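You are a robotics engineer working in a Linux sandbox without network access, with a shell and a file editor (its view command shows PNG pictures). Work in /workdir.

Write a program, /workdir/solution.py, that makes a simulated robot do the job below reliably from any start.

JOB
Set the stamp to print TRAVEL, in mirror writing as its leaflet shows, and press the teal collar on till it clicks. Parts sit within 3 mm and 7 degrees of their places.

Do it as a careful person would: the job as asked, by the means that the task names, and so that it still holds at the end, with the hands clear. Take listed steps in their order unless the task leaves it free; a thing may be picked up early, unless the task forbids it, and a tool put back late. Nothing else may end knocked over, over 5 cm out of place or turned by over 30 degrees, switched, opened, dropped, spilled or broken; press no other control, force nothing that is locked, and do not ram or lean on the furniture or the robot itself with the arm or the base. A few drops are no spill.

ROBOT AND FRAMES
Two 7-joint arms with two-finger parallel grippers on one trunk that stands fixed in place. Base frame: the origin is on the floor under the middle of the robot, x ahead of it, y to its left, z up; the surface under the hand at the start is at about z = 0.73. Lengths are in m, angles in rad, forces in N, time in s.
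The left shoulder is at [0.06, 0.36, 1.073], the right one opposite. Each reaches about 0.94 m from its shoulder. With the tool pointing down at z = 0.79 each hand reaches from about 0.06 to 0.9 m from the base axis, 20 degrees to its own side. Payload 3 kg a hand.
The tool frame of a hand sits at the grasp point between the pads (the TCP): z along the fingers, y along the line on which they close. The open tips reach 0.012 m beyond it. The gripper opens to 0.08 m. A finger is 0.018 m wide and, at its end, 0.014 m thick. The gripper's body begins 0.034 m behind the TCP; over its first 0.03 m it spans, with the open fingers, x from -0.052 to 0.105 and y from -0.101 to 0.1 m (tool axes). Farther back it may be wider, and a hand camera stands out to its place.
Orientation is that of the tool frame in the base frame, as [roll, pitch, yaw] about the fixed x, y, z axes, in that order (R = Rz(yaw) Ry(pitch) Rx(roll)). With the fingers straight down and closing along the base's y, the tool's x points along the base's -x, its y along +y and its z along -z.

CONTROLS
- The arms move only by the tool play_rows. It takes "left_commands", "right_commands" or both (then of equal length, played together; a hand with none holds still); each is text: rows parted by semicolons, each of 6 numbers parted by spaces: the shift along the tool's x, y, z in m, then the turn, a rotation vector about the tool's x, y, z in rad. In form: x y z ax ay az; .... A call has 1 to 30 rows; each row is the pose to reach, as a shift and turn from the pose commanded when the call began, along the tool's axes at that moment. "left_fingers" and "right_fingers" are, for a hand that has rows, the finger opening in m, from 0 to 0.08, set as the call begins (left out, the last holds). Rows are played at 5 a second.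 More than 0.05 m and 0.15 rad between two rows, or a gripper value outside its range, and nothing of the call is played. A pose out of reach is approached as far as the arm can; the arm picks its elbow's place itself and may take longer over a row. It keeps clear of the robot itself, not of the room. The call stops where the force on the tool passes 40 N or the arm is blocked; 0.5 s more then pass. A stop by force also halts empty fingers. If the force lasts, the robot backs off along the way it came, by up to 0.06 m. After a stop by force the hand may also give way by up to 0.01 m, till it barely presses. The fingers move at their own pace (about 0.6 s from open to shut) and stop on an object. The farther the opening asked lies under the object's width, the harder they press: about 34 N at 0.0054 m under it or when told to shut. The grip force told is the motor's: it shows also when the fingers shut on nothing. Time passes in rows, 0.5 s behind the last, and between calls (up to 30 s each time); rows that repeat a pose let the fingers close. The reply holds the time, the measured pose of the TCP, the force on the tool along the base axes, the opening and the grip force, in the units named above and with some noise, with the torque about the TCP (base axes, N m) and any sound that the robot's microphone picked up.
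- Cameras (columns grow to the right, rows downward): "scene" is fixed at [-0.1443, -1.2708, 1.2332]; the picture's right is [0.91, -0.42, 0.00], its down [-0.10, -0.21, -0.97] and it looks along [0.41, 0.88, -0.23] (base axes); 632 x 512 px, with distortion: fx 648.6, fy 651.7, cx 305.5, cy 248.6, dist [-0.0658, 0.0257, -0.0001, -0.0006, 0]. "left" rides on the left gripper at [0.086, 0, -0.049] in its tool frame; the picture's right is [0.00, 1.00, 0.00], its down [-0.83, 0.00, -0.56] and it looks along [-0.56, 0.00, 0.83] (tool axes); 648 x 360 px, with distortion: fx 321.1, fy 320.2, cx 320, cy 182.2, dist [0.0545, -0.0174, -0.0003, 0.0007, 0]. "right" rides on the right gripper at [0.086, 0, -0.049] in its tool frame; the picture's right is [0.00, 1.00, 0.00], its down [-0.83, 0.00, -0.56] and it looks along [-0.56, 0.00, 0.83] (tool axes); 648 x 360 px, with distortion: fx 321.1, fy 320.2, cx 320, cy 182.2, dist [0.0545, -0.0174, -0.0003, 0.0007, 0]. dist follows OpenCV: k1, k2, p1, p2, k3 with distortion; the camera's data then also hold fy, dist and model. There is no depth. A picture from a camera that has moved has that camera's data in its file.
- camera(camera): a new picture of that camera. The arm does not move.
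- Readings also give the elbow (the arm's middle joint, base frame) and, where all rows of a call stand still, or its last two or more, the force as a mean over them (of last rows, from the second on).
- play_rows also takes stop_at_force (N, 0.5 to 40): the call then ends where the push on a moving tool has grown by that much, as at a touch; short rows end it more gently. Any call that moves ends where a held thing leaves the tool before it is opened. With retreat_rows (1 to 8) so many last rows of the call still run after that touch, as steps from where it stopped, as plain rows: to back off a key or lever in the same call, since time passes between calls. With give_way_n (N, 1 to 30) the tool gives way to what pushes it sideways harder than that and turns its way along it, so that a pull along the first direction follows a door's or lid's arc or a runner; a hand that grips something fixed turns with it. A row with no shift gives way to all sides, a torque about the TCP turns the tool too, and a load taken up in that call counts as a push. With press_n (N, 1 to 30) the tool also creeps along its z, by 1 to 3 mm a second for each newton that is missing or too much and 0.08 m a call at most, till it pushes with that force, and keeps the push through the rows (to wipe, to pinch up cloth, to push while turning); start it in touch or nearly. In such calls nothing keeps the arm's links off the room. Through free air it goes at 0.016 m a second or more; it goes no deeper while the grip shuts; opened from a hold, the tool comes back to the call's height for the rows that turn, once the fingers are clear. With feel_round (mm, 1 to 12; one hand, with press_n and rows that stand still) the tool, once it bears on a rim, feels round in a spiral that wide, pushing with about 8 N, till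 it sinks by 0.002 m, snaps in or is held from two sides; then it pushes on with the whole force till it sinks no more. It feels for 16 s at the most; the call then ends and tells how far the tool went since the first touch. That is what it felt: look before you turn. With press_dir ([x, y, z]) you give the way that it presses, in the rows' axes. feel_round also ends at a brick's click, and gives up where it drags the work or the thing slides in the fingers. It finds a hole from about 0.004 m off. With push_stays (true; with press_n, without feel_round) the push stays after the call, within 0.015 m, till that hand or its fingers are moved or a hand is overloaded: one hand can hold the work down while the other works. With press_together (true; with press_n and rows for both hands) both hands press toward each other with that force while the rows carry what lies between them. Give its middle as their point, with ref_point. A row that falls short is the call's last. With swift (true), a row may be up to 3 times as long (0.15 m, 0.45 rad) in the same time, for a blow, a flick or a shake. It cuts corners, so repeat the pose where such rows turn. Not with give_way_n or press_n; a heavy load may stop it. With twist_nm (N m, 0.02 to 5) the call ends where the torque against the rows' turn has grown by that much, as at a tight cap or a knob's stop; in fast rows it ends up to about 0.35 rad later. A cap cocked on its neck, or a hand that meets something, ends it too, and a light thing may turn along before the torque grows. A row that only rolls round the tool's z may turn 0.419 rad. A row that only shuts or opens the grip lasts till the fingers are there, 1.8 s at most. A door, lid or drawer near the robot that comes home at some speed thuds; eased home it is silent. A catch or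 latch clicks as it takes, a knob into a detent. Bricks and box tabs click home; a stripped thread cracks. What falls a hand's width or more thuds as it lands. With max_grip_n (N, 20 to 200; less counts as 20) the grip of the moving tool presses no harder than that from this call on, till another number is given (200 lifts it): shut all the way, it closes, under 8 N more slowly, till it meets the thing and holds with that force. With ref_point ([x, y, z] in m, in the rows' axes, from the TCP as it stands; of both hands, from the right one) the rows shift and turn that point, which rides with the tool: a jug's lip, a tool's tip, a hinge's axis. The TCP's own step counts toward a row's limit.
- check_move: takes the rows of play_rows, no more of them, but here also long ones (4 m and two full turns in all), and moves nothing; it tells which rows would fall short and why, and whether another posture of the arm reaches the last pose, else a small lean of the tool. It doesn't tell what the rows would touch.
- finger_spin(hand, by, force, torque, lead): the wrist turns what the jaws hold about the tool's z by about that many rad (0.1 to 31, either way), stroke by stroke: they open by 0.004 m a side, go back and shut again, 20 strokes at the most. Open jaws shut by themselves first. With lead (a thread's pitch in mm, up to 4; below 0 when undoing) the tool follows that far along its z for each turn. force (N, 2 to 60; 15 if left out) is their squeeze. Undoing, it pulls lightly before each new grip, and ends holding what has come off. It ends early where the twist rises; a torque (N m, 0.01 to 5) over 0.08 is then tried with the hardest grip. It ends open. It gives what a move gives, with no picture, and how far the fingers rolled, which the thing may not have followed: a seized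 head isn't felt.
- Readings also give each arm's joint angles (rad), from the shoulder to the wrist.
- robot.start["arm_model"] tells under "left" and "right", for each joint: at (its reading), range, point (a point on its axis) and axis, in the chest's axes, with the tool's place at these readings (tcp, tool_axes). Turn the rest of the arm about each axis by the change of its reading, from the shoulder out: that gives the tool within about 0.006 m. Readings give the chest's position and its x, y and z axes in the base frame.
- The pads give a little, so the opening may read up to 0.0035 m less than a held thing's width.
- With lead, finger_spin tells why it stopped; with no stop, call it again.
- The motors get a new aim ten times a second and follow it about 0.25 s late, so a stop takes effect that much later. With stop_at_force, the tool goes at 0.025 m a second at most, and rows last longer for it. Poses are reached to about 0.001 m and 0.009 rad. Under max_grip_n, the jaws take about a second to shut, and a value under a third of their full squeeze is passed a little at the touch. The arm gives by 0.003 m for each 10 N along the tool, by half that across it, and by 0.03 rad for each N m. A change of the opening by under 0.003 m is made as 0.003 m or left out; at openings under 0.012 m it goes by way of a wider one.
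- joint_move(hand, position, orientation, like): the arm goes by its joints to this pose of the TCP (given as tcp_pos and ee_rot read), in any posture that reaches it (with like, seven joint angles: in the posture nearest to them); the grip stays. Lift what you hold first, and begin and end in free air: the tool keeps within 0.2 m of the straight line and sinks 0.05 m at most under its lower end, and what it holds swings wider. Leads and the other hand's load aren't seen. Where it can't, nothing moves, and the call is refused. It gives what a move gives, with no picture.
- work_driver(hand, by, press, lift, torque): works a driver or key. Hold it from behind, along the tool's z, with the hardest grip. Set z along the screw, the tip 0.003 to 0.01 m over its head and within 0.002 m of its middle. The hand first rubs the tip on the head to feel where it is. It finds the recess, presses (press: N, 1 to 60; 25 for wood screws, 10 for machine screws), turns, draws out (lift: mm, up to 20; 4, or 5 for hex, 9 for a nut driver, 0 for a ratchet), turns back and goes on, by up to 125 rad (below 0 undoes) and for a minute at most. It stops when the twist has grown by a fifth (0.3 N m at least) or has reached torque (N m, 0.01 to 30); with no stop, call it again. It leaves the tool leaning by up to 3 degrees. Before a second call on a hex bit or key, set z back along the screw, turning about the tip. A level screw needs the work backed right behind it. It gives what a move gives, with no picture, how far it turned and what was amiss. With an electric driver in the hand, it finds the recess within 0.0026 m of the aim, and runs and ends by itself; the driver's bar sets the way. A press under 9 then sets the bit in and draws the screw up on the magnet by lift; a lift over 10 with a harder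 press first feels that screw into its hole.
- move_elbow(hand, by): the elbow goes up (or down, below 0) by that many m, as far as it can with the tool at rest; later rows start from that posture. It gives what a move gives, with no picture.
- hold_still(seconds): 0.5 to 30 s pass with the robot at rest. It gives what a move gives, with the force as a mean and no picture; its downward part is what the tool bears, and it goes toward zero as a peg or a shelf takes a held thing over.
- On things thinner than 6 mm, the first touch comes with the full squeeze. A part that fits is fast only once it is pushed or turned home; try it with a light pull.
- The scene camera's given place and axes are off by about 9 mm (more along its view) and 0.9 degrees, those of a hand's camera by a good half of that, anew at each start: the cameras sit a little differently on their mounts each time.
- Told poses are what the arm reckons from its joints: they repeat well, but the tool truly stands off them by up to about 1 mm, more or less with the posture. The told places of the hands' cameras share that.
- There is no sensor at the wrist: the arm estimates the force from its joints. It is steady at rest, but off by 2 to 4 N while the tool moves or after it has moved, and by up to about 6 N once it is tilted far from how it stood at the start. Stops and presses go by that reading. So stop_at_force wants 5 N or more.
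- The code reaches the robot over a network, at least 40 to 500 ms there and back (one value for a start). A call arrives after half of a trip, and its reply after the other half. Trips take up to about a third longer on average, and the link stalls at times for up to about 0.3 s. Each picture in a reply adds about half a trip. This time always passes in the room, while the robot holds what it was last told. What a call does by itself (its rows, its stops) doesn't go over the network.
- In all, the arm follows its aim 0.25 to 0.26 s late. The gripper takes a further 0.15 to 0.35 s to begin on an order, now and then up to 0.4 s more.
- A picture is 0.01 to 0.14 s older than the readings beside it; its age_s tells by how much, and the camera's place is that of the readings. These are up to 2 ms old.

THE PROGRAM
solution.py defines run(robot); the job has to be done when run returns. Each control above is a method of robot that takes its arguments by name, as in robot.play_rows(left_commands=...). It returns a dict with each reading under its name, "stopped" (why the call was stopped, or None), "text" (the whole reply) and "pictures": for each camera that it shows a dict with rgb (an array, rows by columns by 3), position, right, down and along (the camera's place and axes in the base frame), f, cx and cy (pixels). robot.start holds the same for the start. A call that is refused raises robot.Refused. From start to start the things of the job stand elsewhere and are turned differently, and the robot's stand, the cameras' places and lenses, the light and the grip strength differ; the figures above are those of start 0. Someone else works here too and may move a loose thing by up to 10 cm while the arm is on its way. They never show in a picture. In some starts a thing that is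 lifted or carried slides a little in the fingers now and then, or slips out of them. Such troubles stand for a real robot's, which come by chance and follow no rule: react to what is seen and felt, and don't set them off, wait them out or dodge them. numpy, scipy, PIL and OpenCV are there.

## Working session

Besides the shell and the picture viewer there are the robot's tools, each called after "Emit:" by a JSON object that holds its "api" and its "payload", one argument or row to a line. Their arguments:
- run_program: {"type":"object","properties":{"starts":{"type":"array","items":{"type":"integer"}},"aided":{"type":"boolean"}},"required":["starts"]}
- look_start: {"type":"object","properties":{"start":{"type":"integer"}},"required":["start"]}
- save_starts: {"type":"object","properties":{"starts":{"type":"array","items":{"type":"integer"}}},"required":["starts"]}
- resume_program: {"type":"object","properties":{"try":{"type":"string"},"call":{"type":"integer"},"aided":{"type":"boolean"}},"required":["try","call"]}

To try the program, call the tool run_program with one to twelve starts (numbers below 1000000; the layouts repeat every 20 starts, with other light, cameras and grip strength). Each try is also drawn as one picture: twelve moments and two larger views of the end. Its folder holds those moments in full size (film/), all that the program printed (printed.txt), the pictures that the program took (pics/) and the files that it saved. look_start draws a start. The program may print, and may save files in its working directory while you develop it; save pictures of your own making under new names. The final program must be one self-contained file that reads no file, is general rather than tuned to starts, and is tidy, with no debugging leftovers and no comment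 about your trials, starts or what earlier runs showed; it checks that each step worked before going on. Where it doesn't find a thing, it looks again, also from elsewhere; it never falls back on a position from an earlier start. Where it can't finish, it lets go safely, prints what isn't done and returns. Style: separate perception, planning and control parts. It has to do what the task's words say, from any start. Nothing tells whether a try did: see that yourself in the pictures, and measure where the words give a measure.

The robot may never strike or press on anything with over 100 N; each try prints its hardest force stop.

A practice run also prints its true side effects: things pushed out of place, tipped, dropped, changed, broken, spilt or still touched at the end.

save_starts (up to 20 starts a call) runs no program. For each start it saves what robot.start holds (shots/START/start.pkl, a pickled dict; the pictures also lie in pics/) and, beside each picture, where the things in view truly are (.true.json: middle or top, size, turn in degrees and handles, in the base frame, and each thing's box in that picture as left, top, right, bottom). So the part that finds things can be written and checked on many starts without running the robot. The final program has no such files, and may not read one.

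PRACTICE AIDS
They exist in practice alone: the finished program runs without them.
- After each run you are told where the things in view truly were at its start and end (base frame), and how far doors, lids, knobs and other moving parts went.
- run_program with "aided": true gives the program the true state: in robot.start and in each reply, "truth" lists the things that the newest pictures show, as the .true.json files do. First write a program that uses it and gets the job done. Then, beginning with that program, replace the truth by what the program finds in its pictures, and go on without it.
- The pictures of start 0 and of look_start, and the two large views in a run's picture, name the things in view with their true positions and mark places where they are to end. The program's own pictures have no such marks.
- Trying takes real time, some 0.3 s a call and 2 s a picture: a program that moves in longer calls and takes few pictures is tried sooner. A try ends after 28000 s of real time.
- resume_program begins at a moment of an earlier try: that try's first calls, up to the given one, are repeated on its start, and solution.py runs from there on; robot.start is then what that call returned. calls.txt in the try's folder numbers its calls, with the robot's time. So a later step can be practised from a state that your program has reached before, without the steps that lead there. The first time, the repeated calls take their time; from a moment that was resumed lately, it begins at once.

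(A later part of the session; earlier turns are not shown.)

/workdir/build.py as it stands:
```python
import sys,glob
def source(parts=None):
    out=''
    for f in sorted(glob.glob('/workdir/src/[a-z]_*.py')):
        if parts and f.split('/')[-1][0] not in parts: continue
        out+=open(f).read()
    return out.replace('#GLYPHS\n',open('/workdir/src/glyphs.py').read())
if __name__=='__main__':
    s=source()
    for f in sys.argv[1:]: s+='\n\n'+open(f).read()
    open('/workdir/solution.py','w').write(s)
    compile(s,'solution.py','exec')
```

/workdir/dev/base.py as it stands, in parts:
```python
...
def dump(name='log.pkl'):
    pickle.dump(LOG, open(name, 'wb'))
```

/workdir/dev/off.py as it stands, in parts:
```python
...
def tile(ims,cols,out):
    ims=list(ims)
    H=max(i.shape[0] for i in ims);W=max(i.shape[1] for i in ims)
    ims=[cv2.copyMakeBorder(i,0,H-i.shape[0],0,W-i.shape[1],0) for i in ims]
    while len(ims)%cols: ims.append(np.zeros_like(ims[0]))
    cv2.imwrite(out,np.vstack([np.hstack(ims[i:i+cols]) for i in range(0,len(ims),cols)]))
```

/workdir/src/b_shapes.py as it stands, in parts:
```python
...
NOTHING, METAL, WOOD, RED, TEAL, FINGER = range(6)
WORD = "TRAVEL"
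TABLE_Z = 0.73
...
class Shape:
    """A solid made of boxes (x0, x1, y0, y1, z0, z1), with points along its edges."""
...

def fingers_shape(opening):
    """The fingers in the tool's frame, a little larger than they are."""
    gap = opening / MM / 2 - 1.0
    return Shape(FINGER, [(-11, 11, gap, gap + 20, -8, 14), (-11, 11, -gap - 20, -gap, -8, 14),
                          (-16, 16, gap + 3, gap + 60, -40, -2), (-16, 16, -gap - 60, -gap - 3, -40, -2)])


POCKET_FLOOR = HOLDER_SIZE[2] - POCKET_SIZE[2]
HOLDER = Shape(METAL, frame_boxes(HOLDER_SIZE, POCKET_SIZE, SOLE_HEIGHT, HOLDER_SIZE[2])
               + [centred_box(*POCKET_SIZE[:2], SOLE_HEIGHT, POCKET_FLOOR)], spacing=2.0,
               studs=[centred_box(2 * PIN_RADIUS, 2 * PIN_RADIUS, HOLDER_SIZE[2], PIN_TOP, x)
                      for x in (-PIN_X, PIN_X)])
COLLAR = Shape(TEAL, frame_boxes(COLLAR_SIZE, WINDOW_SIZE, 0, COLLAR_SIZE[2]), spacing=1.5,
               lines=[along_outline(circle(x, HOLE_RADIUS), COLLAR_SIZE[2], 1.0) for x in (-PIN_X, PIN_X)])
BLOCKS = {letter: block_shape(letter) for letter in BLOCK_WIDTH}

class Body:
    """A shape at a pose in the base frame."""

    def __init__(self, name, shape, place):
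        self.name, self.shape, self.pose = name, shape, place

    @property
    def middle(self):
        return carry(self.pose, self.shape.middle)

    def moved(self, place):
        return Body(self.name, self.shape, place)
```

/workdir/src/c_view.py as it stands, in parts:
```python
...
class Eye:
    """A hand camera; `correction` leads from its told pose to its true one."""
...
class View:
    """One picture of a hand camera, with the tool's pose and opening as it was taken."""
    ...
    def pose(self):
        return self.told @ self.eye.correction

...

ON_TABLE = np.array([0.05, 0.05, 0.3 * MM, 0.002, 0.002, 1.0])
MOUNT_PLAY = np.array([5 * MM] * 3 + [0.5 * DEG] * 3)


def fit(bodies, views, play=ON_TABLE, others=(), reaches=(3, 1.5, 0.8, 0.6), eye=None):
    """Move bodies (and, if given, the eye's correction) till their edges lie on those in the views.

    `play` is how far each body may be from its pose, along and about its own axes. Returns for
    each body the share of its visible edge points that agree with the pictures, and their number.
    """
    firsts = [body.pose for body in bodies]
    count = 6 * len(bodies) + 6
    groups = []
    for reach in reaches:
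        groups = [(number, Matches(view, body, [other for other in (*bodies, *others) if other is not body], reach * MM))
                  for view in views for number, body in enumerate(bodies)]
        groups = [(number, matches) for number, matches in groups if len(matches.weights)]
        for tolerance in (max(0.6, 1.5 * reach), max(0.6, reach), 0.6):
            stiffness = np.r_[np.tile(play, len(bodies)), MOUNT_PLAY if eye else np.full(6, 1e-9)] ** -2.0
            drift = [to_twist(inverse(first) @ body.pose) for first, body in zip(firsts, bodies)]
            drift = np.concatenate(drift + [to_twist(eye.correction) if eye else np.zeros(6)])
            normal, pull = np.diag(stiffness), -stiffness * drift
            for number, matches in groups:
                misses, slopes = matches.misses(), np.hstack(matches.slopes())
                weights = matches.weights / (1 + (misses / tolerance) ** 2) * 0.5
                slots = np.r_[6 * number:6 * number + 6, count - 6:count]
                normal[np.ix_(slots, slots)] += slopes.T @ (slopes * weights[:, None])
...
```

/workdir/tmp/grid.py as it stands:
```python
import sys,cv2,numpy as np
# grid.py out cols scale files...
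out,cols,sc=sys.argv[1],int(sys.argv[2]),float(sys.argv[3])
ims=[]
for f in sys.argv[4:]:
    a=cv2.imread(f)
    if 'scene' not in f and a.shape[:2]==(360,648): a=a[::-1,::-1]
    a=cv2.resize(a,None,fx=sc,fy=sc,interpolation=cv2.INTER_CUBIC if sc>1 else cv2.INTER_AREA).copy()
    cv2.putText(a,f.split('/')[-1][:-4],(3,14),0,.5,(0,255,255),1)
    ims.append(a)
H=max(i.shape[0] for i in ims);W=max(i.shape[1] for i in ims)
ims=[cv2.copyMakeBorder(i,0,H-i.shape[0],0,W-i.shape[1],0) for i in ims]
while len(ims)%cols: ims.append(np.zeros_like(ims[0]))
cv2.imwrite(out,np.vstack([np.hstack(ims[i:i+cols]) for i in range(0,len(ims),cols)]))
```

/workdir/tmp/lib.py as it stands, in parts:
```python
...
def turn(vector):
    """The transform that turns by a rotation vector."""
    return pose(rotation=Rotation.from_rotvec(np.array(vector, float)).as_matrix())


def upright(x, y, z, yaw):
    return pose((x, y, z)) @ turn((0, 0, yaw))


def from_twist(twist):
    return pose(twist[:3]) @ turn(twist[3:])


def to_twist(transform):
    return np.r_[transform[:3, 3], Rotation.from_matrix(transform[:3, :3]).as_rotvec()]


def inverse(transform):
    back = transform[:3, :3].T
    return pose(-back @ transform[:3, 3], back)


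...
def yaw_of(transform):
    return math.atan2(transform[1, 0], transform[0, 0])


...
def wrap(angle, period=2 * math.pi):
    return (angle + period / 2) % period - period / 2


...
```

View /workdir/tmp/a.png

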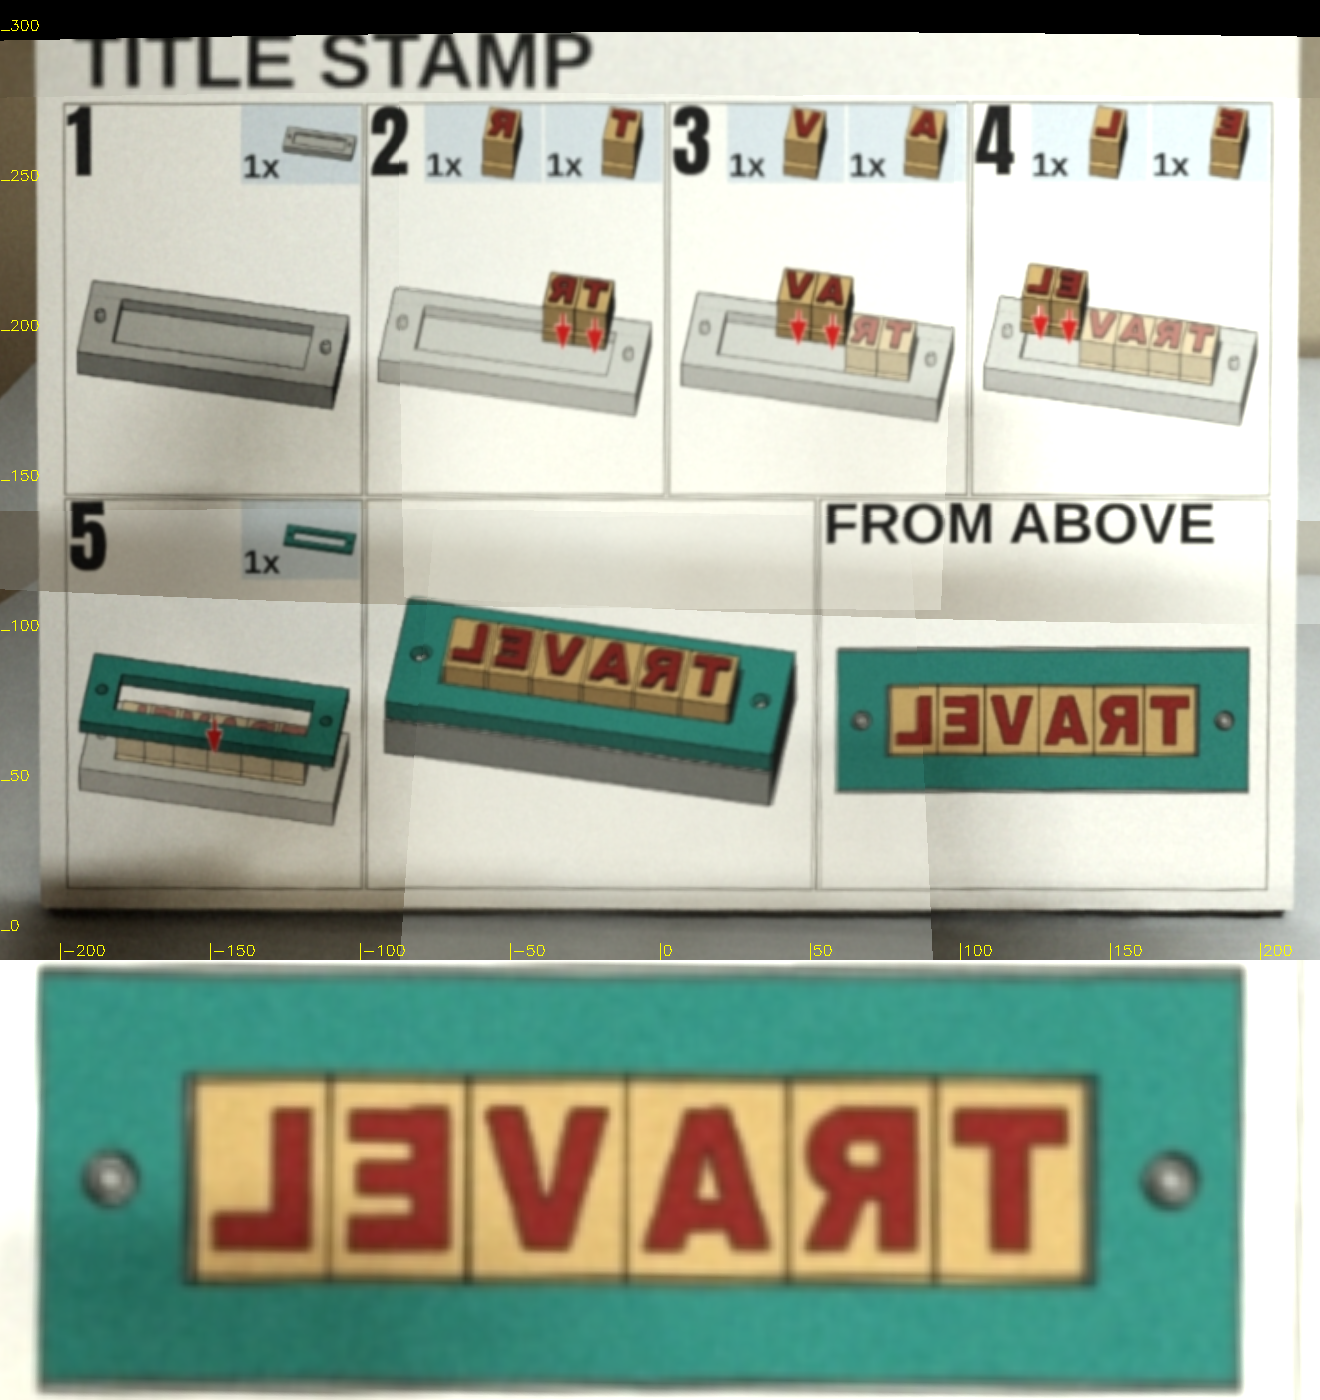

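```bash
cd /workdir; python3 - <<'E'
s=open('src/c_view.py').read()
s=s.replace('''ON_TABLE = np.array([0.05, 0.05, 0.3 * MM, 0.002, 0.002, 1.0])
''','')
s=s.replace('def fit(bodies, views, play=ON_TABLE, others=()','def fit(bodies, views, others=()')
s=s.replace('''    `play` is how far each body may be from its pose, along and about its own axes. Returns for
    each body the share of its visible edge points that agree with the pictures, and their number.
''','''    Returns for each body the share of its visible edge points that agree with the pictures, and their number.
''')
s=s.replace("np.r_[np.tile(play, len(bodies)), MOUNT_PLAY if eye else np.full(6, 1e-9)] ** -2.0","np.concatenate([body.play for body in bodies] + [MOUNT_PLAY if eye else np.full(6, 1e-9)]) ** -2")
open('src/c_view.py','w').write(s)
s=open('src/b_shapes.py').read()
s=s.replace('''class Body:
    """A shape at a pose in the base frame."""

    def __init__(self, name, shape, place):
        self.name, self.shape, self.pose = name, shape, place
''','''ON_TABLE = np.array([0.05, 0.05, 0.3 * MM, 0.002, 0.002, 1.0])


class Body:
    """A shape at a pose in the base frame; `play` is how far off that may be, along and about its axes."""

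    def __init__(self, name, shape, place, play=ON_TABLE):
        self.name, self.shape, self.pose, self.play = name, shape, place, play
''').replace('''    def moved(self, place):
        return Body(self.name, self.shape, place)''','''    def moved(self, place, play=ON_TABLE):
        return Body(self.name, self.shape, place, play)''')
open('src/b_shapes.py','w').write(s)
E
cat > dev/e3.py <<'E'
import pickle
DOWN = np.diag([-1., 1, -1, 1])
def tool_pose(x, y, z, yaw): return upright(x, y, z, yaw) @ DOWN
LOG = []
class A:
    def __init__(s, robot, hand):
        s.robot, s.hand, s.eye = robot, hand, Eye()
        s.note(robot.start); s.aim = s.pose; s.yaw = 0.
    def note(s, r):
        s.r = r
        s.pose = pose(r[s.hand + '_tcp_pos'], Rotation.from_euler('xyz', r[s.hand + '_ee_rot']).as_matrix())
        s.w = r[s.hand + '_grip_width']; s.F = np.array(r[s.hand + '_ft_force'])
    def play(s, poses, fingers=None, tag='', **kw):
        for i in range(0, len(poses), 30):
            ch = poses[i:i + 30]
            a = {s.hand + '_commands': ';'.join(' '.join('%.5f' % v for v in to_twist(inverse(s.aim) @ p)) for p in ch)}
            if fingers is not None: a[s.hand + '_fingers'] = fingers
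            s.note(s.robot.play_rows(**a, **kw)); s.aim = ch[-1]
            if tag or s.r['stopped']:
                print(' ', tag, 'err', (to_twist(inverse(s.aim) @ s.pose) * 1000).round(1), 'z %.4f' % s.pose[2, 3], 'F', s.F, 'w', s.w, s.r[s.hand + '_gripper_force'], s.r['stopped'], [l for l in s.r['text'].split('\n') if not l.startswith(('left_', 'right_', 'chest', 'time_s'))])
            if s.r['stopped']: s.aim = s.pose; return False
        return True
    def line(s, T, step=0.03, **kw):
        d = to_twist(inverse(s.aim) @ T); n = max(1, int(math.ceil(max(np.linalg.norm(d[:3]) / step, np.linalg.norm(d[3:]) / .12))))
        return s.play([s.aim @ from_twist(d * (i + 1) / n) for i in range(n)], **kw)
    def unw(s, T):
        side = 1 if s.hand == 'left' else -1
        az = math.atan2(T[1, 3] - side * .36, T[0, 3] - .06); mid = az - side * 0.785
        return mid + wrap(yaw_of(T @ DOWN) - mid), abs(wrap(yaw_of(T @ DOWN) - mid))
    def go(s, T, **kw):
        y0, y1 = s.unw(s.aim)[0], s.unw(T)[0]
        n = max(1, int(math.ceil(max(np.linalg.norm(T[:3, 3] - s.aim[:3, 3]) / .04, abs(y1 - y0) / .13))))
        ps = [tool_pose(*(s.aim[:3, 3] + (T[:3, 3] - s.aim[:3, 3]) * (i + 1) / n), y0 + (y1 - y0) * (i + 1) / n) for i in range(n)]
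        return s.play(ps[:-1] + [T], **kw)
    def settle(s, T, tol=0.3, rtol=0.004):
        hist = []
        for k in range(10):
            e = to_twist(inverse(s.pose) @ T); hist.append((round(np.abs(e[:2]).max() * 1000, 1), round(e[5] * 1000)))
            if np.abs(e[:2]).max() < tol * MM and abs(e[5]) < rtol: break
            s.play([s.aim @ from_twist(e * 0.6)])
        print('  settle', hist)
    def view(s):
        r = s.robot.camera(camera=s.hand); p = r['pictures'][s.hand]
        LOG.append((s.hand, p, s.pose, s.w, r.get('truth')))
        return View(p, s.eye, s.pose, s.w)
def bodies_of(truth):
    B = {}
    for t in truth:
        n = t['name']; c = t['centre']; P = upright(c[0], c[1], t['foot_top_z'][0], t['yaw'] * DEG)
        if n == 'type holder': B['holder'] = Body('holder', HOLDER, P)
        elif n == 'locking collar': B['collar'] = Body('collar', COLLAR, P)
        elif n.startswith('letter'): l = n[7].upper(); B[l] = Body(l, BLOCKS[l], P)
    return B
UP = lambda T, d: pose((0, 0, d)) @ T
TRUEW = dict(T=16.9, R=16.4, A=17.9, V=17.7, E=15.3, L=15.0)
def show(tag, T): print(' ', tag, (to_twist(T) * 1000).round(2))
def run(robot):
    np.set_printoptions(suppress=True, linewidth=200)
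    try: go(robot)
    finally: pickle.dump(LOG, open('log.pkl', 'wb'))
def go(robot):
    B = bodies_of(robot.start['truth']); H = B['holder']
    R, L = A(robot, 'right'), A(robot, 'left')
    L.go(tool_pose(.3, .5, 1.05, 0))
    a = R; vs = []
    for yaw, z in ((-60, .86), (0, .83), (0, .95), (60, .83), (130, .85)):
        a.go(tool_pose(*H.pose[:2, 3], z, yaw * DEG)); vs.append(a.view())
    print(fit(list(B.values()), vs, eye=a.eye, reaches=(10, 8, 6, 4, 3, 2, 1, .6, .6))); show('eye', a.eye.correction)
    face = 51.05; placed = []
    for letter in WORD:
        print('==', letter); b = B[letter]; w = TRUEW[letter]
        off = -(max(0, 18 - w) / 2 + 1.0)
        x = face - w / 2
        opts = [pose((off * MM, 0, 0.0215)) @ turn((0, 0, f)) @ DOWN for f in (0, math.pi)]
        G = min(opts, key=lambda G: max(a.unw(b.pose @ G)[1], a.unw(H.pose @ G)[1]))
        a.go(UP(a.aim, 0.83 - a.aim[2, 3])); a.go(UP(b.pose @ G, .07), fingers=0.034)
        print(fit([b], [a.view()], others=[o for o in B.values() if o is not b], reaches=(5, 3, 1.5, .8, .6)))
        b.pose = upright(*b.pose[:2, 3], TABLE_Z, yaw_of(b.pose))
        a.line(b.pose @ G, step=.015, tag='down'); a.settle(b.pose @ G, .5, .01)
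        a.play([a.aim], fingers=0., tag='grip')
        g = inverse(a.pose) @ b.pose; g[1, 3] = 0; g[:3, :3] = inverse(G)[:3, :3]
        a.line(UP(a.aim, .06), tag='lift')
        slot = lambda x, z: H.pose @ pose((x * MM, 0, z * MM))
        gap = 3.0 if letter != 'L' else 1.4
        a.go(UP(slot(x - 35, 46) @ inverse(g), 0.01)); a.line(slot(x - 35, 46) @ inverse(g))
        v = a.view()
        held = b.moved(a.pose @ g, np.array([3 * MM, .5 * MM, 3 * MM, .01, .1, .01]))
        h0 = H.pose
        print(fit([held, H, *placed], [v])); show('held', inverse(a.pose @ g) @ held.pose); show('holder', inverse(h0) @ H.pose)
        for p in placed: show(p.name, inverse(H.pose) @ p.pose)
        H.pose = upright(*H.pose[:3, 3], yaw_of(H.pose))
        g[:3, 3] = (inverse(a.pose) @ held.pose)[:3, 3]
        T = lambda x, z: slot(x, z) @ inverse(g)
        a.line(T(x - gap, 46)); a.settle(T(x - gap, 46), .5, .01)
        a.line(UP(a.aim, -.0245), step=.006, tag='over', stop_at_force=8); a.settle(T(x - gap, 21.5))
        a.view()
        ok = a.line(UP(a.aim, -.0092), step=.0012, tag='in', stop_at_force=7)
        show('off', inverse(T(x - gap, 12.3)) @ a.pose)
        if letter != 'L': a.line(T(x + 0.3, 12.3), step=.001, tag='slide')
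        a.play([a.aim], fingers=0.03, tag='open')
        a.line(UP(a.aim, .07))
        b.pose = slot(x, POCKET_FLOOR); placed.append(b)
        print(fit([H, *placed], [a.view()]))
        for p in placed: show(p.name, inverse(H.pose) @ p.pose)
        face = x - w / 2
    print('== collar'); c = B['collar']
    opts = [pose((0, 0, 0.0135)) @ turn((0, 0, f)) @ DOWN for f in (0, math.pi)]
    G = min(opts, key=lambda G: a.unw(c.pose @ G)[1])
    a.go(UP(c.pose @ G, .08), fingers=0.06)
    print(fit([c], [a.view()], reaches=(5, 3, 1.5, .8, .6)))
    c.pose = upright(*c.pose[:2, 3], TABLE_Z, yaw_of(c.pose))
    a.line(c.pose @ G, step=.01, tag='down'); a.settle(c.pose @ G, .5, .01)
    a.play([a.aim], fingers=0., tag='grip')
    g = inverse(a.pose) @ c.pose; g[1, 3] = 0; g[:3, :3] = inverse(G)[:3, :3]
    a.line(UP(a.aim, .07), tag='lift')
    if a.unw(H.pose @ G)[1] > math.pi / 2: g = g @ turn((0, 0, math.pi))
    a.go(UP(slot(0, 48) @ inverse(g) @ pose((0, .055, 0)), 0.02)); a.line(UP(a.aim, -.02))
    held = c.moved(a.pose @ g, np.array([3 * MM, .5 * MM, 3 * MM, .01, .05, .01])); h0 = H.pose
    print(fit([held, H, *placed], [a.view()])); show('held', inverse(a.pose @ g) @ held.pose); show('holder', inverse(h0) @ H.pose)
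    H.pose = upright(*H.pose[:3, 3], yaw_of(H.pose))
    g = inverse(a.pose) @ held.pose
    T = lambda x, z: slot(x, z) @ inverse(g)
    a.line(T(0.5, 48)); a.line(T(0.5, 40), step=.004); a.settle(T(0.5, 40)); a.view()
    a.line(UP(a.aim, -.0115), step=.0012, tag='over', stop_at_force=7); a.settle(T(0, 28.5), .25, .003); a.view()
    for k in range(16):
        a.line(UP(a.aim, -.001), tag='press %.1f' % ((inverse(H.pose) @ a.pose @ g)[2, 3] * 1000))
        if abs(a.F[2]) > 28: break
    a.view()
    a.line(UP(a.aim, .006), tag='relax')
    a.play([a.aim], fingers=0.056, tag='open'); a.line(UP(a.aim, .08))
    c.pose = slot(0, 20); c.play = np.array([.002, .002, .005, .05, .05, .05])
    print(fit([c, H, *placed], [a.view()]))
    for p in [c, *placed]: show(p.name, inverse(H.pose) @ p.pose)
E
python3 build.py dev/e3.py
```

```text
(no output)
```

Emit:
{"api": "run_program", "payload": {
  "starts": [15],
  "aided": true
}}

```text
start 15: the program ran to its end; ended at 247 s after 197 calls; force stops 3, the hardest at 48 N; side effects: none; picture: runs/004_start15/film.png
truly, at the start (base frame, m): type holder middle [0.375, -0.014, 0.743], turned 178.0 degrees; letter l block middle [0.443, 0.066, 0.744], turned 62.0 degrees; letter e block middle [0.502, 0.096, 0.744], turned -109.0 degrees; letter v block middle [0.571, 0.083, 0.744], turned -105.0 degrees; letter a block middle [0.504, 0.042, 0.744], turned 89.0 degrees; letter r block middle [0.47, -0.249, 0.744], turned -120.0 degrees; letter t block middle [0.48, 0.215, 0.744], turned 57.0 degrees; locking collar middle [0.322, -0.167, 0.734], turned 105.0 degrees; letter o block middle [0.552, -0.29, 0.744], turned -96.0 degrees; letter s block middle [0.502, 0.265, 0.744], turned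 -85.0 degrees; stamp leaflet middle [0.745, 0.087, 0.863], turned -83.0 degrees
truly, at the end (base frame, m): type holder middle [0.303, 0.036, 0.743], turned 178.0 degrees; letter l block middle [0.437, -0.02, 0.737], turned -5.0 degrees; letter e block middle [0.397, -0.024, 0.744], turned 179.0 degrees; letter v block middle [0.38, -0.006, 0.744], turned 179.0 degrees; letter a block middle [0.362, -0.011, 0.744], turned 179.0 degrees; letter r block middle [0.345, -0.012, 0.744], turned 180.0 degrees; letter t block middle [0.328, -0.013, 0.744], turned -178.0 degrees; locking collar middle [0.376, -0.039, 0.751], turned -176.0 degrees; letter s block middle [0.502, 0.265, 0.744], turned -85.0 degrees; letter o block middle [0.552, -0.29, 0.744], turned -96.0 degrees; stamp leaflet middle [0.745, 0.087, 0.863], turned -83.0 degrees
stops so far: 3, the hardest at 48 N']
  press 27.2 err [ 0.4 -0.1 -5.3  5.6 10.3 -2.8] z 0.7709 F [-3.   0.6 12.6] w 0.0446 45.0 None ["right joints allow a turn about the tool's z of: [5.236, -2.094]", 'stops so far: 3, the hardest at 48 N']
  press 27.2 err [ 0.3 -0.1 -6.2  5.6 14.3 -2.8] z 0.7708 F [-2.4 -0.4 15. ] w 0.0446 45.2 None ["right joints allow a turn about the tool's z of: [5.236, -2.094]", 'stops so far: 3, the hardest at 48 N']
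  press 27.1 err [ 0.4 -0.1 -7.2  7.6 14.3 -2.8] z 0.7708 F [-4.5 -0.9 18.3] w 0.0446 44.4 None ["right joints allow a turn about the tool's z of: [5.236, -2.094]", 'stops so far: 3, the hardest at 48 N']
  press 27.1 err [ 0.3 -0.1 -8.2  7.6 12.3 -4.8] z 0.7708 F [-3.1 -2.4 22.7] w 0.0446 44.9 None ["right joints allow a turn about the tool's z of: [5.236, -2.094]", 'stops so far: 3, the hardest at 48 N']
  press 27.1 err [ 0.4 -0.1 -9.1  7.6 10.3 -4.8] z 0.7707 F [-5.5 -2.3 23.8] w 0.0446 44.9 None ["right joints allow a turn about the tool's z of: [5.236, -2.094]", 'stops so far: 3, the hardest at 48 N']
  press 27.0 err [ 0.4 -0.3 -9.9  7.6  8.3 -4.9] z 0.7705 F [-3.2 -3.7 27.1] w 0.0446 44.2 None ["right joints allow a turn about the tool's z of: [5.236, -2.094]", 'stops so far: 3, the hardest at 48 N']
  press 26.8 err [  0.5  -0.1 -10.4   7.6   7.3  -4.9] z 0.7700 F [-3.2 -3.6 28.8] w 0.0446 44.9 None ["right joints allow a turn about the tool's z of: [5.236, -2.094]", 'stops so far: 3, the hardest at 48 N']
  relax err [ 0.6 -0.3 -4.4  3.6  8.3 -2.8] z 0.7700 F [-0.9  0.3 14.9] w 0.0446 45.4 None ["right joints allow a turn about the tool's z of: [5.236, -2.094]", 'stops so far: 3, the hardest at 48 N']
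  open err [ 0.6 -0.1 -4.4  3.6  8.3 -2.8] z 0.7700 F [-1.4  2.3 -1.2] w 0.0558 0.1 None ["right joints allow a turn about the tool's z of: [5.236, -2.094]", 'stops so far: 3, the hardest at 48 N']
[(np.float64(0.078125), 320), (np.float64(0.36), 50), (np.float64(0.5238095238095238), 126), (np.float64(0.5981308411214953), 107), (np.float64(0.2054794520547945), 73), (np.float64(0.30864197530864196), 81), (np.float64(0.09433962264150944), 106), (np.float64(0.0641025641025641), 78)]
  collar [ 1.09  0.36 17.01 -9.25 -5.77 49.69]
  T [36.41 -4.   11.28  0.19  0.05 59.12]
  R [ 22.15  -4.14  11.46  -0.24   0.04 -71.34]
  A [  -1.05   -4.23   11.69   -0.23   -0.06 -162.76]
  V [-12.25  -8.16  11.63   0.01  -0.06 177.21]
  E [-35.08   0.12  11.69  -0.05   0.04 102.27]
  L [-36.84  -0.    11.68  -0.03   0.01 133.19]
```

```bash
cd /workdir; sed 's/\["right joints allow[^"]*"//; s/np.float64//g; s/\(0\.[0-9][0-9]\)[0-9]\{5,\}/\1/g' runs/004_start15/printed.txt | head -42 | cut -c1-220; cat > dev/trk.py <<'E'
import pickle,sys
L=pickle.load(open(sys.argv[1]+'/log.pkl','rb'))
last={}
for i,e in enumerate(L):
    for t in e[4] or []:
        k=(t['centre'],t['yaw'],t['tilt'])
        if t['name'] in last and last[t['name']]!=k and 'hub' not in t['name']: print(i,t['name'],k)
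        last[t['name']]=k
E
python3 dev/trk.py runs/004_start15 | head; F=($(ls runs/004_start15/pics/*right.png)); python3 tmp/grid.py tmp/a.png 3 0.9 ${F[@]:4:6}
```

```text
[((0.31), 2123), ((0.96), 762), ((0.92), 447), ((0.94), 265), ((0.96), 755), ((0.91), 248), ((0.96), 230), ((0.97), 959), ((0.95), 181), ((0.94), 168)]
  eye [ 2.82  2.91 -2.29 -5.16  1.17  2.15]
== T
[((0.95), 178)]
  down err [ 0.1 -0.1 -0.2  3.6 -0.  -1.6] z 0.7517 F [-0.7  2.5  0.1] w 0.0342 0.0 None ]
  settle [((0.1), 2)]
  grip err [ 0.3 -0.1 -0.3  3.6 -0.  -1.6] z 0.7518 F [-0.6  2.6  0.1] w 0.0212 45.2 None ]
  lift err [ 0.4 -0.3  0.1  3.6 -0.  -1.6] z 0.8114 F [ 0.2  1.3 -2.9] w 0.0212 44.9 None ]
[((0.85), 96), ((0.13), 300)]
  held [  2.2    0.26  -1.77  -1.34 102.38  -1.67]
  holder [ 0.58  0.09 -0.03 -0.02  0.02  9.26]
  settle [((0.6), 0), ((0.3), 0)]
  over err [ 0.4 -0.1  0.  -4.5 -3.2  0. ] z 0.7748 F [-0.8  1.8 -0.9] w 0.0212 45.5 None ]
  settle [((0.1), 0)]
  in err [-0.2  0.3  0.6 -4.5 -3.2  0. ] z 0.7650 F [ 0.1  2.5 -0.2] w 0.0212 45.0 None ]
  off [-0.59  0.44  0.95 -3.59 -2.    0.03]
  slide err [ 0.5 -0.1 -0.1 -3.6 -2.   0. ] z 0.7660 F [-0.1  1.4 -1.3] w 0.0212 45.3 None ]
  open err [ 0.5 -0.1 -0.1 -3.6 -2.   0. ] z 0.7660 F [ 0.   1.4 -1.2] w 0.0302 0.0 None ]
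[((0.19), 261), ((0.08), 167)]
  T [  48.32   -0.86   11.7     0.01   -0.01 -146.44]
== R
[((0.96), 191)]
  down err [-0.3 -0.2  0.4 -0.6  2.   2. ] z 0.7511 F [-0.2  2.  -0.6] w 0.0342 0.0 None ]
  settle [((0.3), -2)]
  grip err [ 0.  -0.2  0.5 -0.6  2.  -2. ] z 0.7510 F [-0.4  2.  -0.4] w 0.0212 45.0 None ]
  lift err [-0.  -0.4  0.2 -1.6  2.  -2. ] z 0.8113 F [ 0.1  1.8 -1.2] w 0.0212 44.7 None ]
[((0.97), 94), ((0.14), 247), ((0.27), 141)]
  held [-0.32  0.45 -0.87 -1.14 -0.77  2.05]
  holder [ -0.24  -0.07   0.01   0.01  -0.01 -11.48]
  T [ 45.74   0.12  11.45   0.06  -0.02 114.07]
  settle [((0.4), 1)]
  over err [ 0.   0.2  0.3 -1.6 -2.  -1.6] z 0.7732 F [0.3 1.  0.9] w 0.0212 44.8 None ]
  settle [((0.2), 2)]
  in err [-0.7  0.  -0.  -1.6 -1.   0.4] z 0.7643 F [0.8 1.4 0.7] w 0.0212 44.8 None ]
  off [-0.69  0.02 -0.04 -1.59 -1.    0.37]
  slide err [-0.4 -0.2  0.2 -1.6 -2.  -1.6] z 0.7641 F [ 2.3  2.  -0.4] w 0.0212 44.9 None ]
  open err [-0.4 -0.2  0.1 -1.6 -1.   0.4] z 0.7642 F [ 2.2  2.  -0.3] w 0.0302 0.1 None ]
[((0.15), 374), ((0.29), 98), ((0.15), 123)]
  T [45.03 -0.61 11.41 -0.06  0.07 57.69]
  R [ 24.95  -3.14  11.61  -0.11   0.14 273.21]
== A
[((0.90), 182)]
1 type holder ([0.326, 0.02, 0.743], 178.0, 0)
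2 type holder ([0.303, 0.036, 0.743], 178.0, 0)
6 letter t block ([0.367, -0.013, 0.79], 178.0, 0)
7 letter t block ([0.337, -0.012, 0.767], 178.0, 0)
8 letter t block ([0.336, -0.013, 0.744], -175.0, 0)
10 letter r block ([0.386, -0.015, 0.79], 178.0, 0)
11 letter r block ([0.354, -0.013, 0.766], 177.0, 0)
11 letter t block ([0.336, -0.013, 0.744], -176.0, 0)
12 letter r block ([0.352, -0.012, 0.744], -172.0, 0)
12 letter t block ([0.328, -0.013, 0.744], -178.0, 0)
```

View /workdir/tmp/a.png

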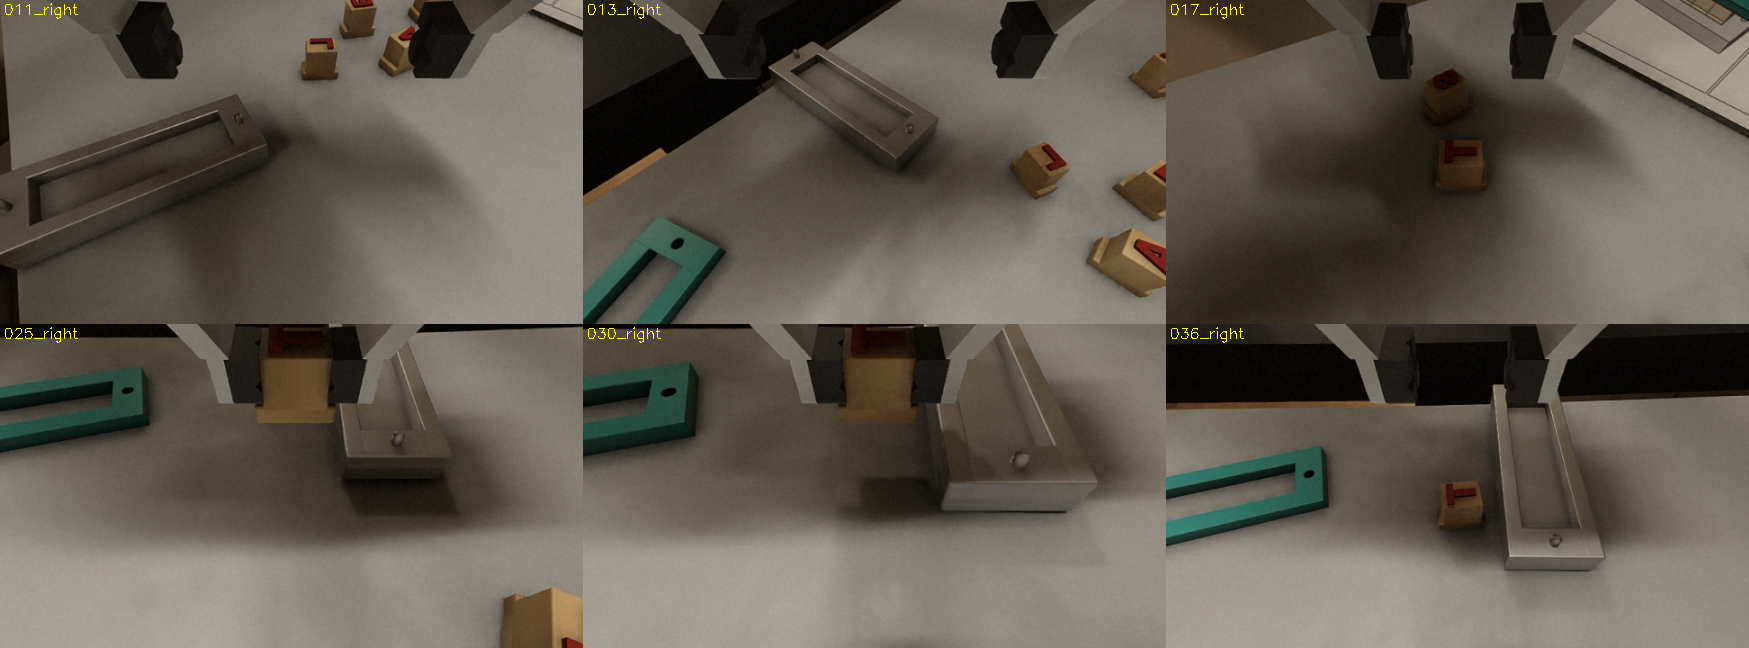

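```bash
cd /workdir; python3 - <<'E'
s=open('src/b_shapes.py').read()
a=s.index('def fingers_shape');b=s.index('POCKET_FLOOR =')
s=s[:a]+'''def fingers_shape(opening):
    """The fingers in the tool's frame, a little larger than they are."""
    gap = opening / MM / 2 - 0.5
    boxes = [(-9.5, 9.5, gap, gap + 18, -11, 12.5), (-12, 12, gap + 4, gap + 55, -40, -2)]
    return Shape(FINGER, boxes + [(x0, x1, -y1, -y0, z0, z1) for x0, x1, y0, y1, z0, z1 in boxes])


'''+s[b:]
open('src/b_shapes.py','w').write(s)
s=open('dev/e3.py').read()
s=s.replace("[l for l in s.r['text'].split('\\n') if not l.startswith(('left_', 'right_', 'chest', 'time_s'))]","[l for l in s.r['text'].split('\\n') if not l.startswith(('left', 'right', 'chest', 'time_s', 'stops so'))]")
s=s.replace("print(fit(list(B.values()), vs,","B['holder'] = H = bodies_of(LOG[-1][4])['holder']; print(fit(list(B.values()), vs,")
s=s.replace("0.0215","0.024").replace("print(fit(","printq(fit(")
s=s.replace("a.play([a.aim], fingers=0., tag='grip')","a.play([a.aim], fingers=0., tag='grip'); a.view()")
s=s.replace("def show(","def printq(q): print('  fit', [(round(float(a), 2), b) for a, b in q])\ndef show(")
s=s.replace("hist.append((round(np.abs(e[:2]).max() * 1000, 1)","hist.append((round(float(np.abs(e[:2]).max() * 1000), 1)")
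s=s.replace("a.line(UP(a.aim, .06), tag='lift')","a.line(UP(a.aim, .06))").replace(", tag='open')",")").replace(", tag='down')",")")
open('dev/e3.py','w').write(s)
E
python3 build.py dev/e3.py
```

```text
(no output)
```

Emit:
{"api": "run_program", "payload": {
  "starts": [15],
  "aided": true
}}

```text
start 15: the program ran to its end; ended at 247 s after 204 calls; force stops 2, the hardest at 47 N; side effects: none; picture: runs/005_start15/film.png
truly, at the start (base frame, m): type holder middle [0.375, -0.014, 0.743], turned 178.0 degrees; letter l block middle [0.443, 0.066, 0.744], turned 62.0 degrees; letter e block middle [0.502, 0.096, 0.744], turned -109.0 degrees; letter v block middle [0.571, 0.083, 0.744], turned -105.0 degrees; letter a block middle [0.504, 0.042, 0.744], turned 89.0 degrees; letter r block middle [0.47, -0.249, 0.744], turned -120.0 degrees; letter t block middle [0.48, 0.215, 0.744], turned 57.0 degrees; locking collar middle [0.322, -0.167, 0.734], turned 105.0 degrees; letter o block middle [0.552, -0.29, 0.744], turned -96.0 degrees; letter s block middle [0.502, 0.265, 0.744], turned -85.0 degrees; stamp leaflet middle [0.745, 0.087, 0.863], turned -83.0 degrees
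truly, at the end (base frame, m): type holder middle [0.376, -0.013, 0.743], turned 178.0 degrees; letter l block middle [0.479, -0.018, 0.743], turned 56.0 degrees; letter e block middle [0.431, 0.022, 0.744], turned 178.0 degrees; letter v block middle [0.405, -0.014, 0.756], turned 178.0 degrees; letter a block middle [0.387, -0.013, 0.756], turned 178.0 degrees; letter r block middle [0.369, -0.013, 0.756], turned 178.0 degrees; letter t block middle [0.334, -0.012, 0.756], turned 178.0 degrees; locking collar middle [0.4, -0.013, 0.769], turned 178.0 degrees; letter o block middle [0.552, -0.29, 0.744], turned -96.0 degrees; stamp leaflet middle [0.745, 0.087, 0.863], turned -83.0 degrees
0.82, 421), (0.27, 107), (0.0, 0), (0.0, 0), (0.89, 56), (0.61, 72), (0.03, 86), (0.0, 106)]
  held [-0.07  0.39 -0.63 -0.69 12.21 -2.37]
  holder [ -0.32   0.13   0.02  -0.     0.04 -14.86]
   err [  1.9  -5.1 -16.7  21.    8.2  -1.1] z 0.7854 F [ 0.4  1.8 -1.1] w 0.045 45.0 stopped in row 1 (right hand): the force on the tool passed its limit at 47 N (the readings are from after the stop); the commanded pose is now the measured one ['stopped in row 1 (right hand): the force on the tool passed its limit at 47 N (the readings are from after the stop); the commanded pose is now the measured one']
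  settle [(1.8, 5), (1.5, 3), (1.3, 3), (1.1, -3), (0.9, -4), (0.8, -1), (1.0, 1), (0.8, 1), (0.8, 1), (0.3, -1)]
  over err [ 0.2  0.1 -4.4  3.1 -5.1 -0.3] z 0.7745 F [-0.4  0.1 -0.3] w 0.045 44.8 stopped in row 10 (right hand): the force on the tool changed by as much as was asked; the commanded pose now lies on the row's line, as far along as the tool got ["stopped in row 10 (right hand): the force on the tool changed by as much as was asked; the commanded pose now lies on the row's line, as far along as the tool got"]
  settle [(0.6, 1), (0.4, 1), (0.2, 3)]
  press 31.2 err [ 0.3 -0.2 -4.2 -4.3  3.1 -2.8] z 0.7745 F [-1.2 -2.4 11. ] w 0.045 44.9 None []
  press 31.2 err [ 0.8 -0.3 -5.2 -4.4  3.1 -4.8] z 0.7745 F [-1.4 -3.  13.9] w 0.045 45.1 None []
  press 31.2 err [ 0.4 -0.5 -6.2 -4.4  2.1 -5.8] z 0.7745 F [-0.7 -1.1 16. ] w 0.045 44.6 None []
  press 31.2 err [ 0.9 -0.4 -7.1 -4.3  4.1 -2.8] z 0.7744 F [-1.7 -1.6 19. ] w 0.045 44.8 None []
  press 31.1 err [ 0.8 -0.5 -8.1 -4.4  4.1 -4.8] z 0.7744 F [-1.5 -2.  21.3] w 0.045 45.0 None []
  press 31.1 err [ 0.7 -0.7 -9.1 -4.4  6.1 -5.8] z 0.7744 F [-2.1 -2.8 24.2] w 0.045 44.7 None []
  press 31.1 err [  0.6  -0.8 -10.   -4.4   8.1  -7.8] z 0.7743 F [-2.5 -3.5 26.8] w 0.045 44.8 None []
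  press 31.0 err [  0.6  -1.  -11.   -2.4   8.1  -8.8] z 0.7743 F [-2.8 -4.1 29.6] w 0.045 44.9 None []
  relax err [ 0.3 -1.  -4.8 -4.4  9.1 -5.8] z 0.7741 F [-1.4  0.1 12.6] w 0.045 44.8 None []
  fit [(0.54, 333), (0.0, 0), (0.09, 100), (0.69, 100), (0.63, 94), (0.97, 71), (0.17, 93), (0.18, 109)]
  collar [-1.24  0.36 26.77 16.87 52.42 18.62]
  T [  67.75   -0.37   11.73   -0.69    0.98 -192.93]
  R [30.37 -0.13 11.84 -0.   -0.2  52.97]
  A [12.64 -0.88 12.08 -0.98 -0.17 34.58]
  V [-5.52 -0.26 11.73 -0.48 -0.03  6.99]
  E [ -19.32   -1.69   11.71    0.29   -0.01 -178.04]
  L [ -39.28   -1.86   11.75   -0.04   -0.01 -107.7 ]
```

```bash
cd /workdir; head -50 runs/005_start15/printed.txt | cut -c1-170; python3 dev/trk.py runs/005_start15 | head -20;  F=($(ls runs/005_start15/pics/*right.png)); python3 tmp/grid.py tmp/a.png 3 0.9 ${F[@]:7:9}
```

```text
  fit [(0.8, 2123), (0.96, 779), (0.92, 446), (0.97, 266), (0.97, 761), (0.94, 248), (0.95, 258), (0.98, 1006), (0.96, 181), (0.93, 169)]
  eye [ 3.1   2.92 -2.24 -5.23 -0.06  3.11]
== T
  fit [(0.95, 177)]
  settle [(0.3, -3)]
  grip err [ 0.   0.   0.2 -5.6 -2.   3.1] z 0.7538 F [-0.4  2.6  0.3] w 0.0212 45.2 None []
  fit [(0.83, 110), (0.77, 283)]
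  held [ 0.89  0.79  0.32 -8.3  13.77 -1.36]
  holder [ 0.06  0.21 -0.14  0.37 -0.53 -0.32]
  settle [(0.1, 3)]
  over err [ 1.   0.2 -0.  -1.6  0.  -3.6] z 0.7748 F [ 0.4  1.2 -1. ] w 0.0212 44.8 None []
  settle [(1.0, 4), (0.7, 3), (0.3, -6), (0.3, -6), (0.7, 3), (0.2, 2)]
  in err [ 0.3  0.3 -0.1 -1.5  2.4  1. ] z 0.7657 F [-0.8  0.8 -0.9] w 0.0212 45.0 None []
  off [ 0.14  0.44 -0.13 -1.59  0.   -1.56]
  slide err [ 0.7  0.  -0.1 -1.6  2.  -1.6] z 0.7657 F [-0.1 -0.2 -1.3] w 0.0212 45.4 None []
  fit [(0.66, 256), (0.71, 179)]
  T [42.8  -0.3  11.95 -0.55 -0.29 -2.02]
== R
  fit [(0.96, 191)]
  settle [(0.3, 2)]
  grip err [-0.1  0.3 -0.1  0.4  4.  -1.7] z 0.7541 F [ 0.   1.2 -0.6] w 0.0212 44.5 None []
  fit [(0.98, 107), (0.78, 237), (0.69, 163)]
  held [-0.68 -0.14 -0.44 -0.37  0.42 -0.4 ]
  holder [-21.03  -0.46   0.08  -0.09  -0.05  -4.32]
  T [63.02 -0.5  11.75 -0.76  0.69 -4.37]
  settle [(0.8, 1), (0.3, 1)]
  over err [-0.1 -0.5  0.5 -2.4 -0.  -0.5] z 0.7751 F [0.6 1.9 1. ] w 0.0212 45.1 None []
  settle [(0.4, 0), (0.2, 0)]
  in err [-0.1  0.3  0.3  3.   2.  -1.4] z 0.7665 F [ 0.6  1.5 -0.5] w 0.0212 44.5 None []
  off [ 0.21  0.65  0.    3.59  2.   -0.91]
  slide err [ 0.1  0.1 -0.2  3.6 -0.  -0.9] z 0.7667 F [ 0.9  1.2 -1. ] w 0.0212 45.3 None []
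  fit [(0.65, 372), (0.36, 181), (0.65, 191)]
  T [ 62.23  -0.81  11.41  -0.44   1.09 -50.93]
  R [25.25 -0.31 11.4   0.02  0.15  9.74]
== A
  fit [(0.95, 182)]
  settle [(0.4, -6)]
  grip err [ 0.  -0.   0.1 -1.6 -2.  -1.2] z 0.7539 F [ 0.   1.8 -0.7] w 0.0212 45.4 None []
  fit [(0.88, 107), (0.59, 229), (0.71, 21), (0.0, 0)]
  held [-0.12  0.32 -1.99  2.46 -0.12 -1.79]
  holder [-0.03 -0.12 -0.04  0.07 -0.25  5.18]
  T [ 59.38  -1.21  11.44  -0.54   1.33 -96.54]
  R [25.29 -0.32 11.43 -0.05  0.4   4.56]
  settle [(0.6, 1), (0.3, 1)]
  over err [ 0.2  0.5  0.2  2.5 -3.2 -1. ] z 0.7775 F [ 0.7  0.9 -0.7] w 0.0209 44.7 None []
  settle [(0.4, 1), (0.4, 1), (0.5, 1), (0.5, 0), (0.5, 1), (0.5, 1), (0.8, 2), (0.9, 2), (0.5, 1), (0.5, 1)]
  in err [ 0.3  0.1 -0.1 -5.1  3.  -4.6] z 0.7681 F [-0.1  1.5 -0.5] w 0.0209 44.8 None []
  off [ 0.3   0.13  0.08 -3.59 -0.    0.35]
  slide err [ 0.4 -0.   0.3 -3.6 -0.   0.3] z 0.7679 F [ 1.9  1.4 -1.3] w 0.0209 45.8 None []
  fit [(0.51, 323), (0.91, 151), (0.59, 138), (0.53, 133)]
6 letter t block ([0.479, 0.216, 0.744], 56.0, 0)
7 letter t block ([0.367, -0.013, 0.79], 178.0, 0)
8 letter t block ([0.336, -0.012, 0.765], 178.0, 0)
9 letter t block ([0.333, -0.011, 0.756], 178.0, 0)
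11 letter r block ([0.47, -0.248, 0.744], -121.0, 0)
12 letter r block ([0.385, -0.014, 0.789], 178.0, 0)
13 letter r block ([0.373, -0.013, 0.766], 178.0, 0)
14 letter r block ([0.37, -0.013, 0.756], 178.0, 0)
16 letter a block ([0.503, 0.042, 0.744], 89.0, 0)
17 letter a block ([0.422, -0.016, 0.788], 177.0, 0)
18 letter a block ([0.39, -0.014, 0.766], 178.0, 0)
19 letter a block ([0.387, -0.014, 0.756], 178.0, 0)
19 letter r block ([0.369, -0.013, 0.756], 178.0, 0)
22 letter v block ([0.44, -0.016, 0.79], 177.0, 0)
23 letter v block ([0.411, -0.015, 0.765], 178.0, 0)
24 letter v block ([0.408, -0.014, 0.756], 178.0, 0)
26 letter e block ([0.501, 0.096, 0.744], -110.0, 0)
27 letter e block ([0.46, -0.017, 0.789], 178.0, 0)
28 type holder ([0.376, -0.014, 0.743], 178.0, 0)
28 letter e block ([0.425, -0.015, 0.765], 178.0, 1)
```

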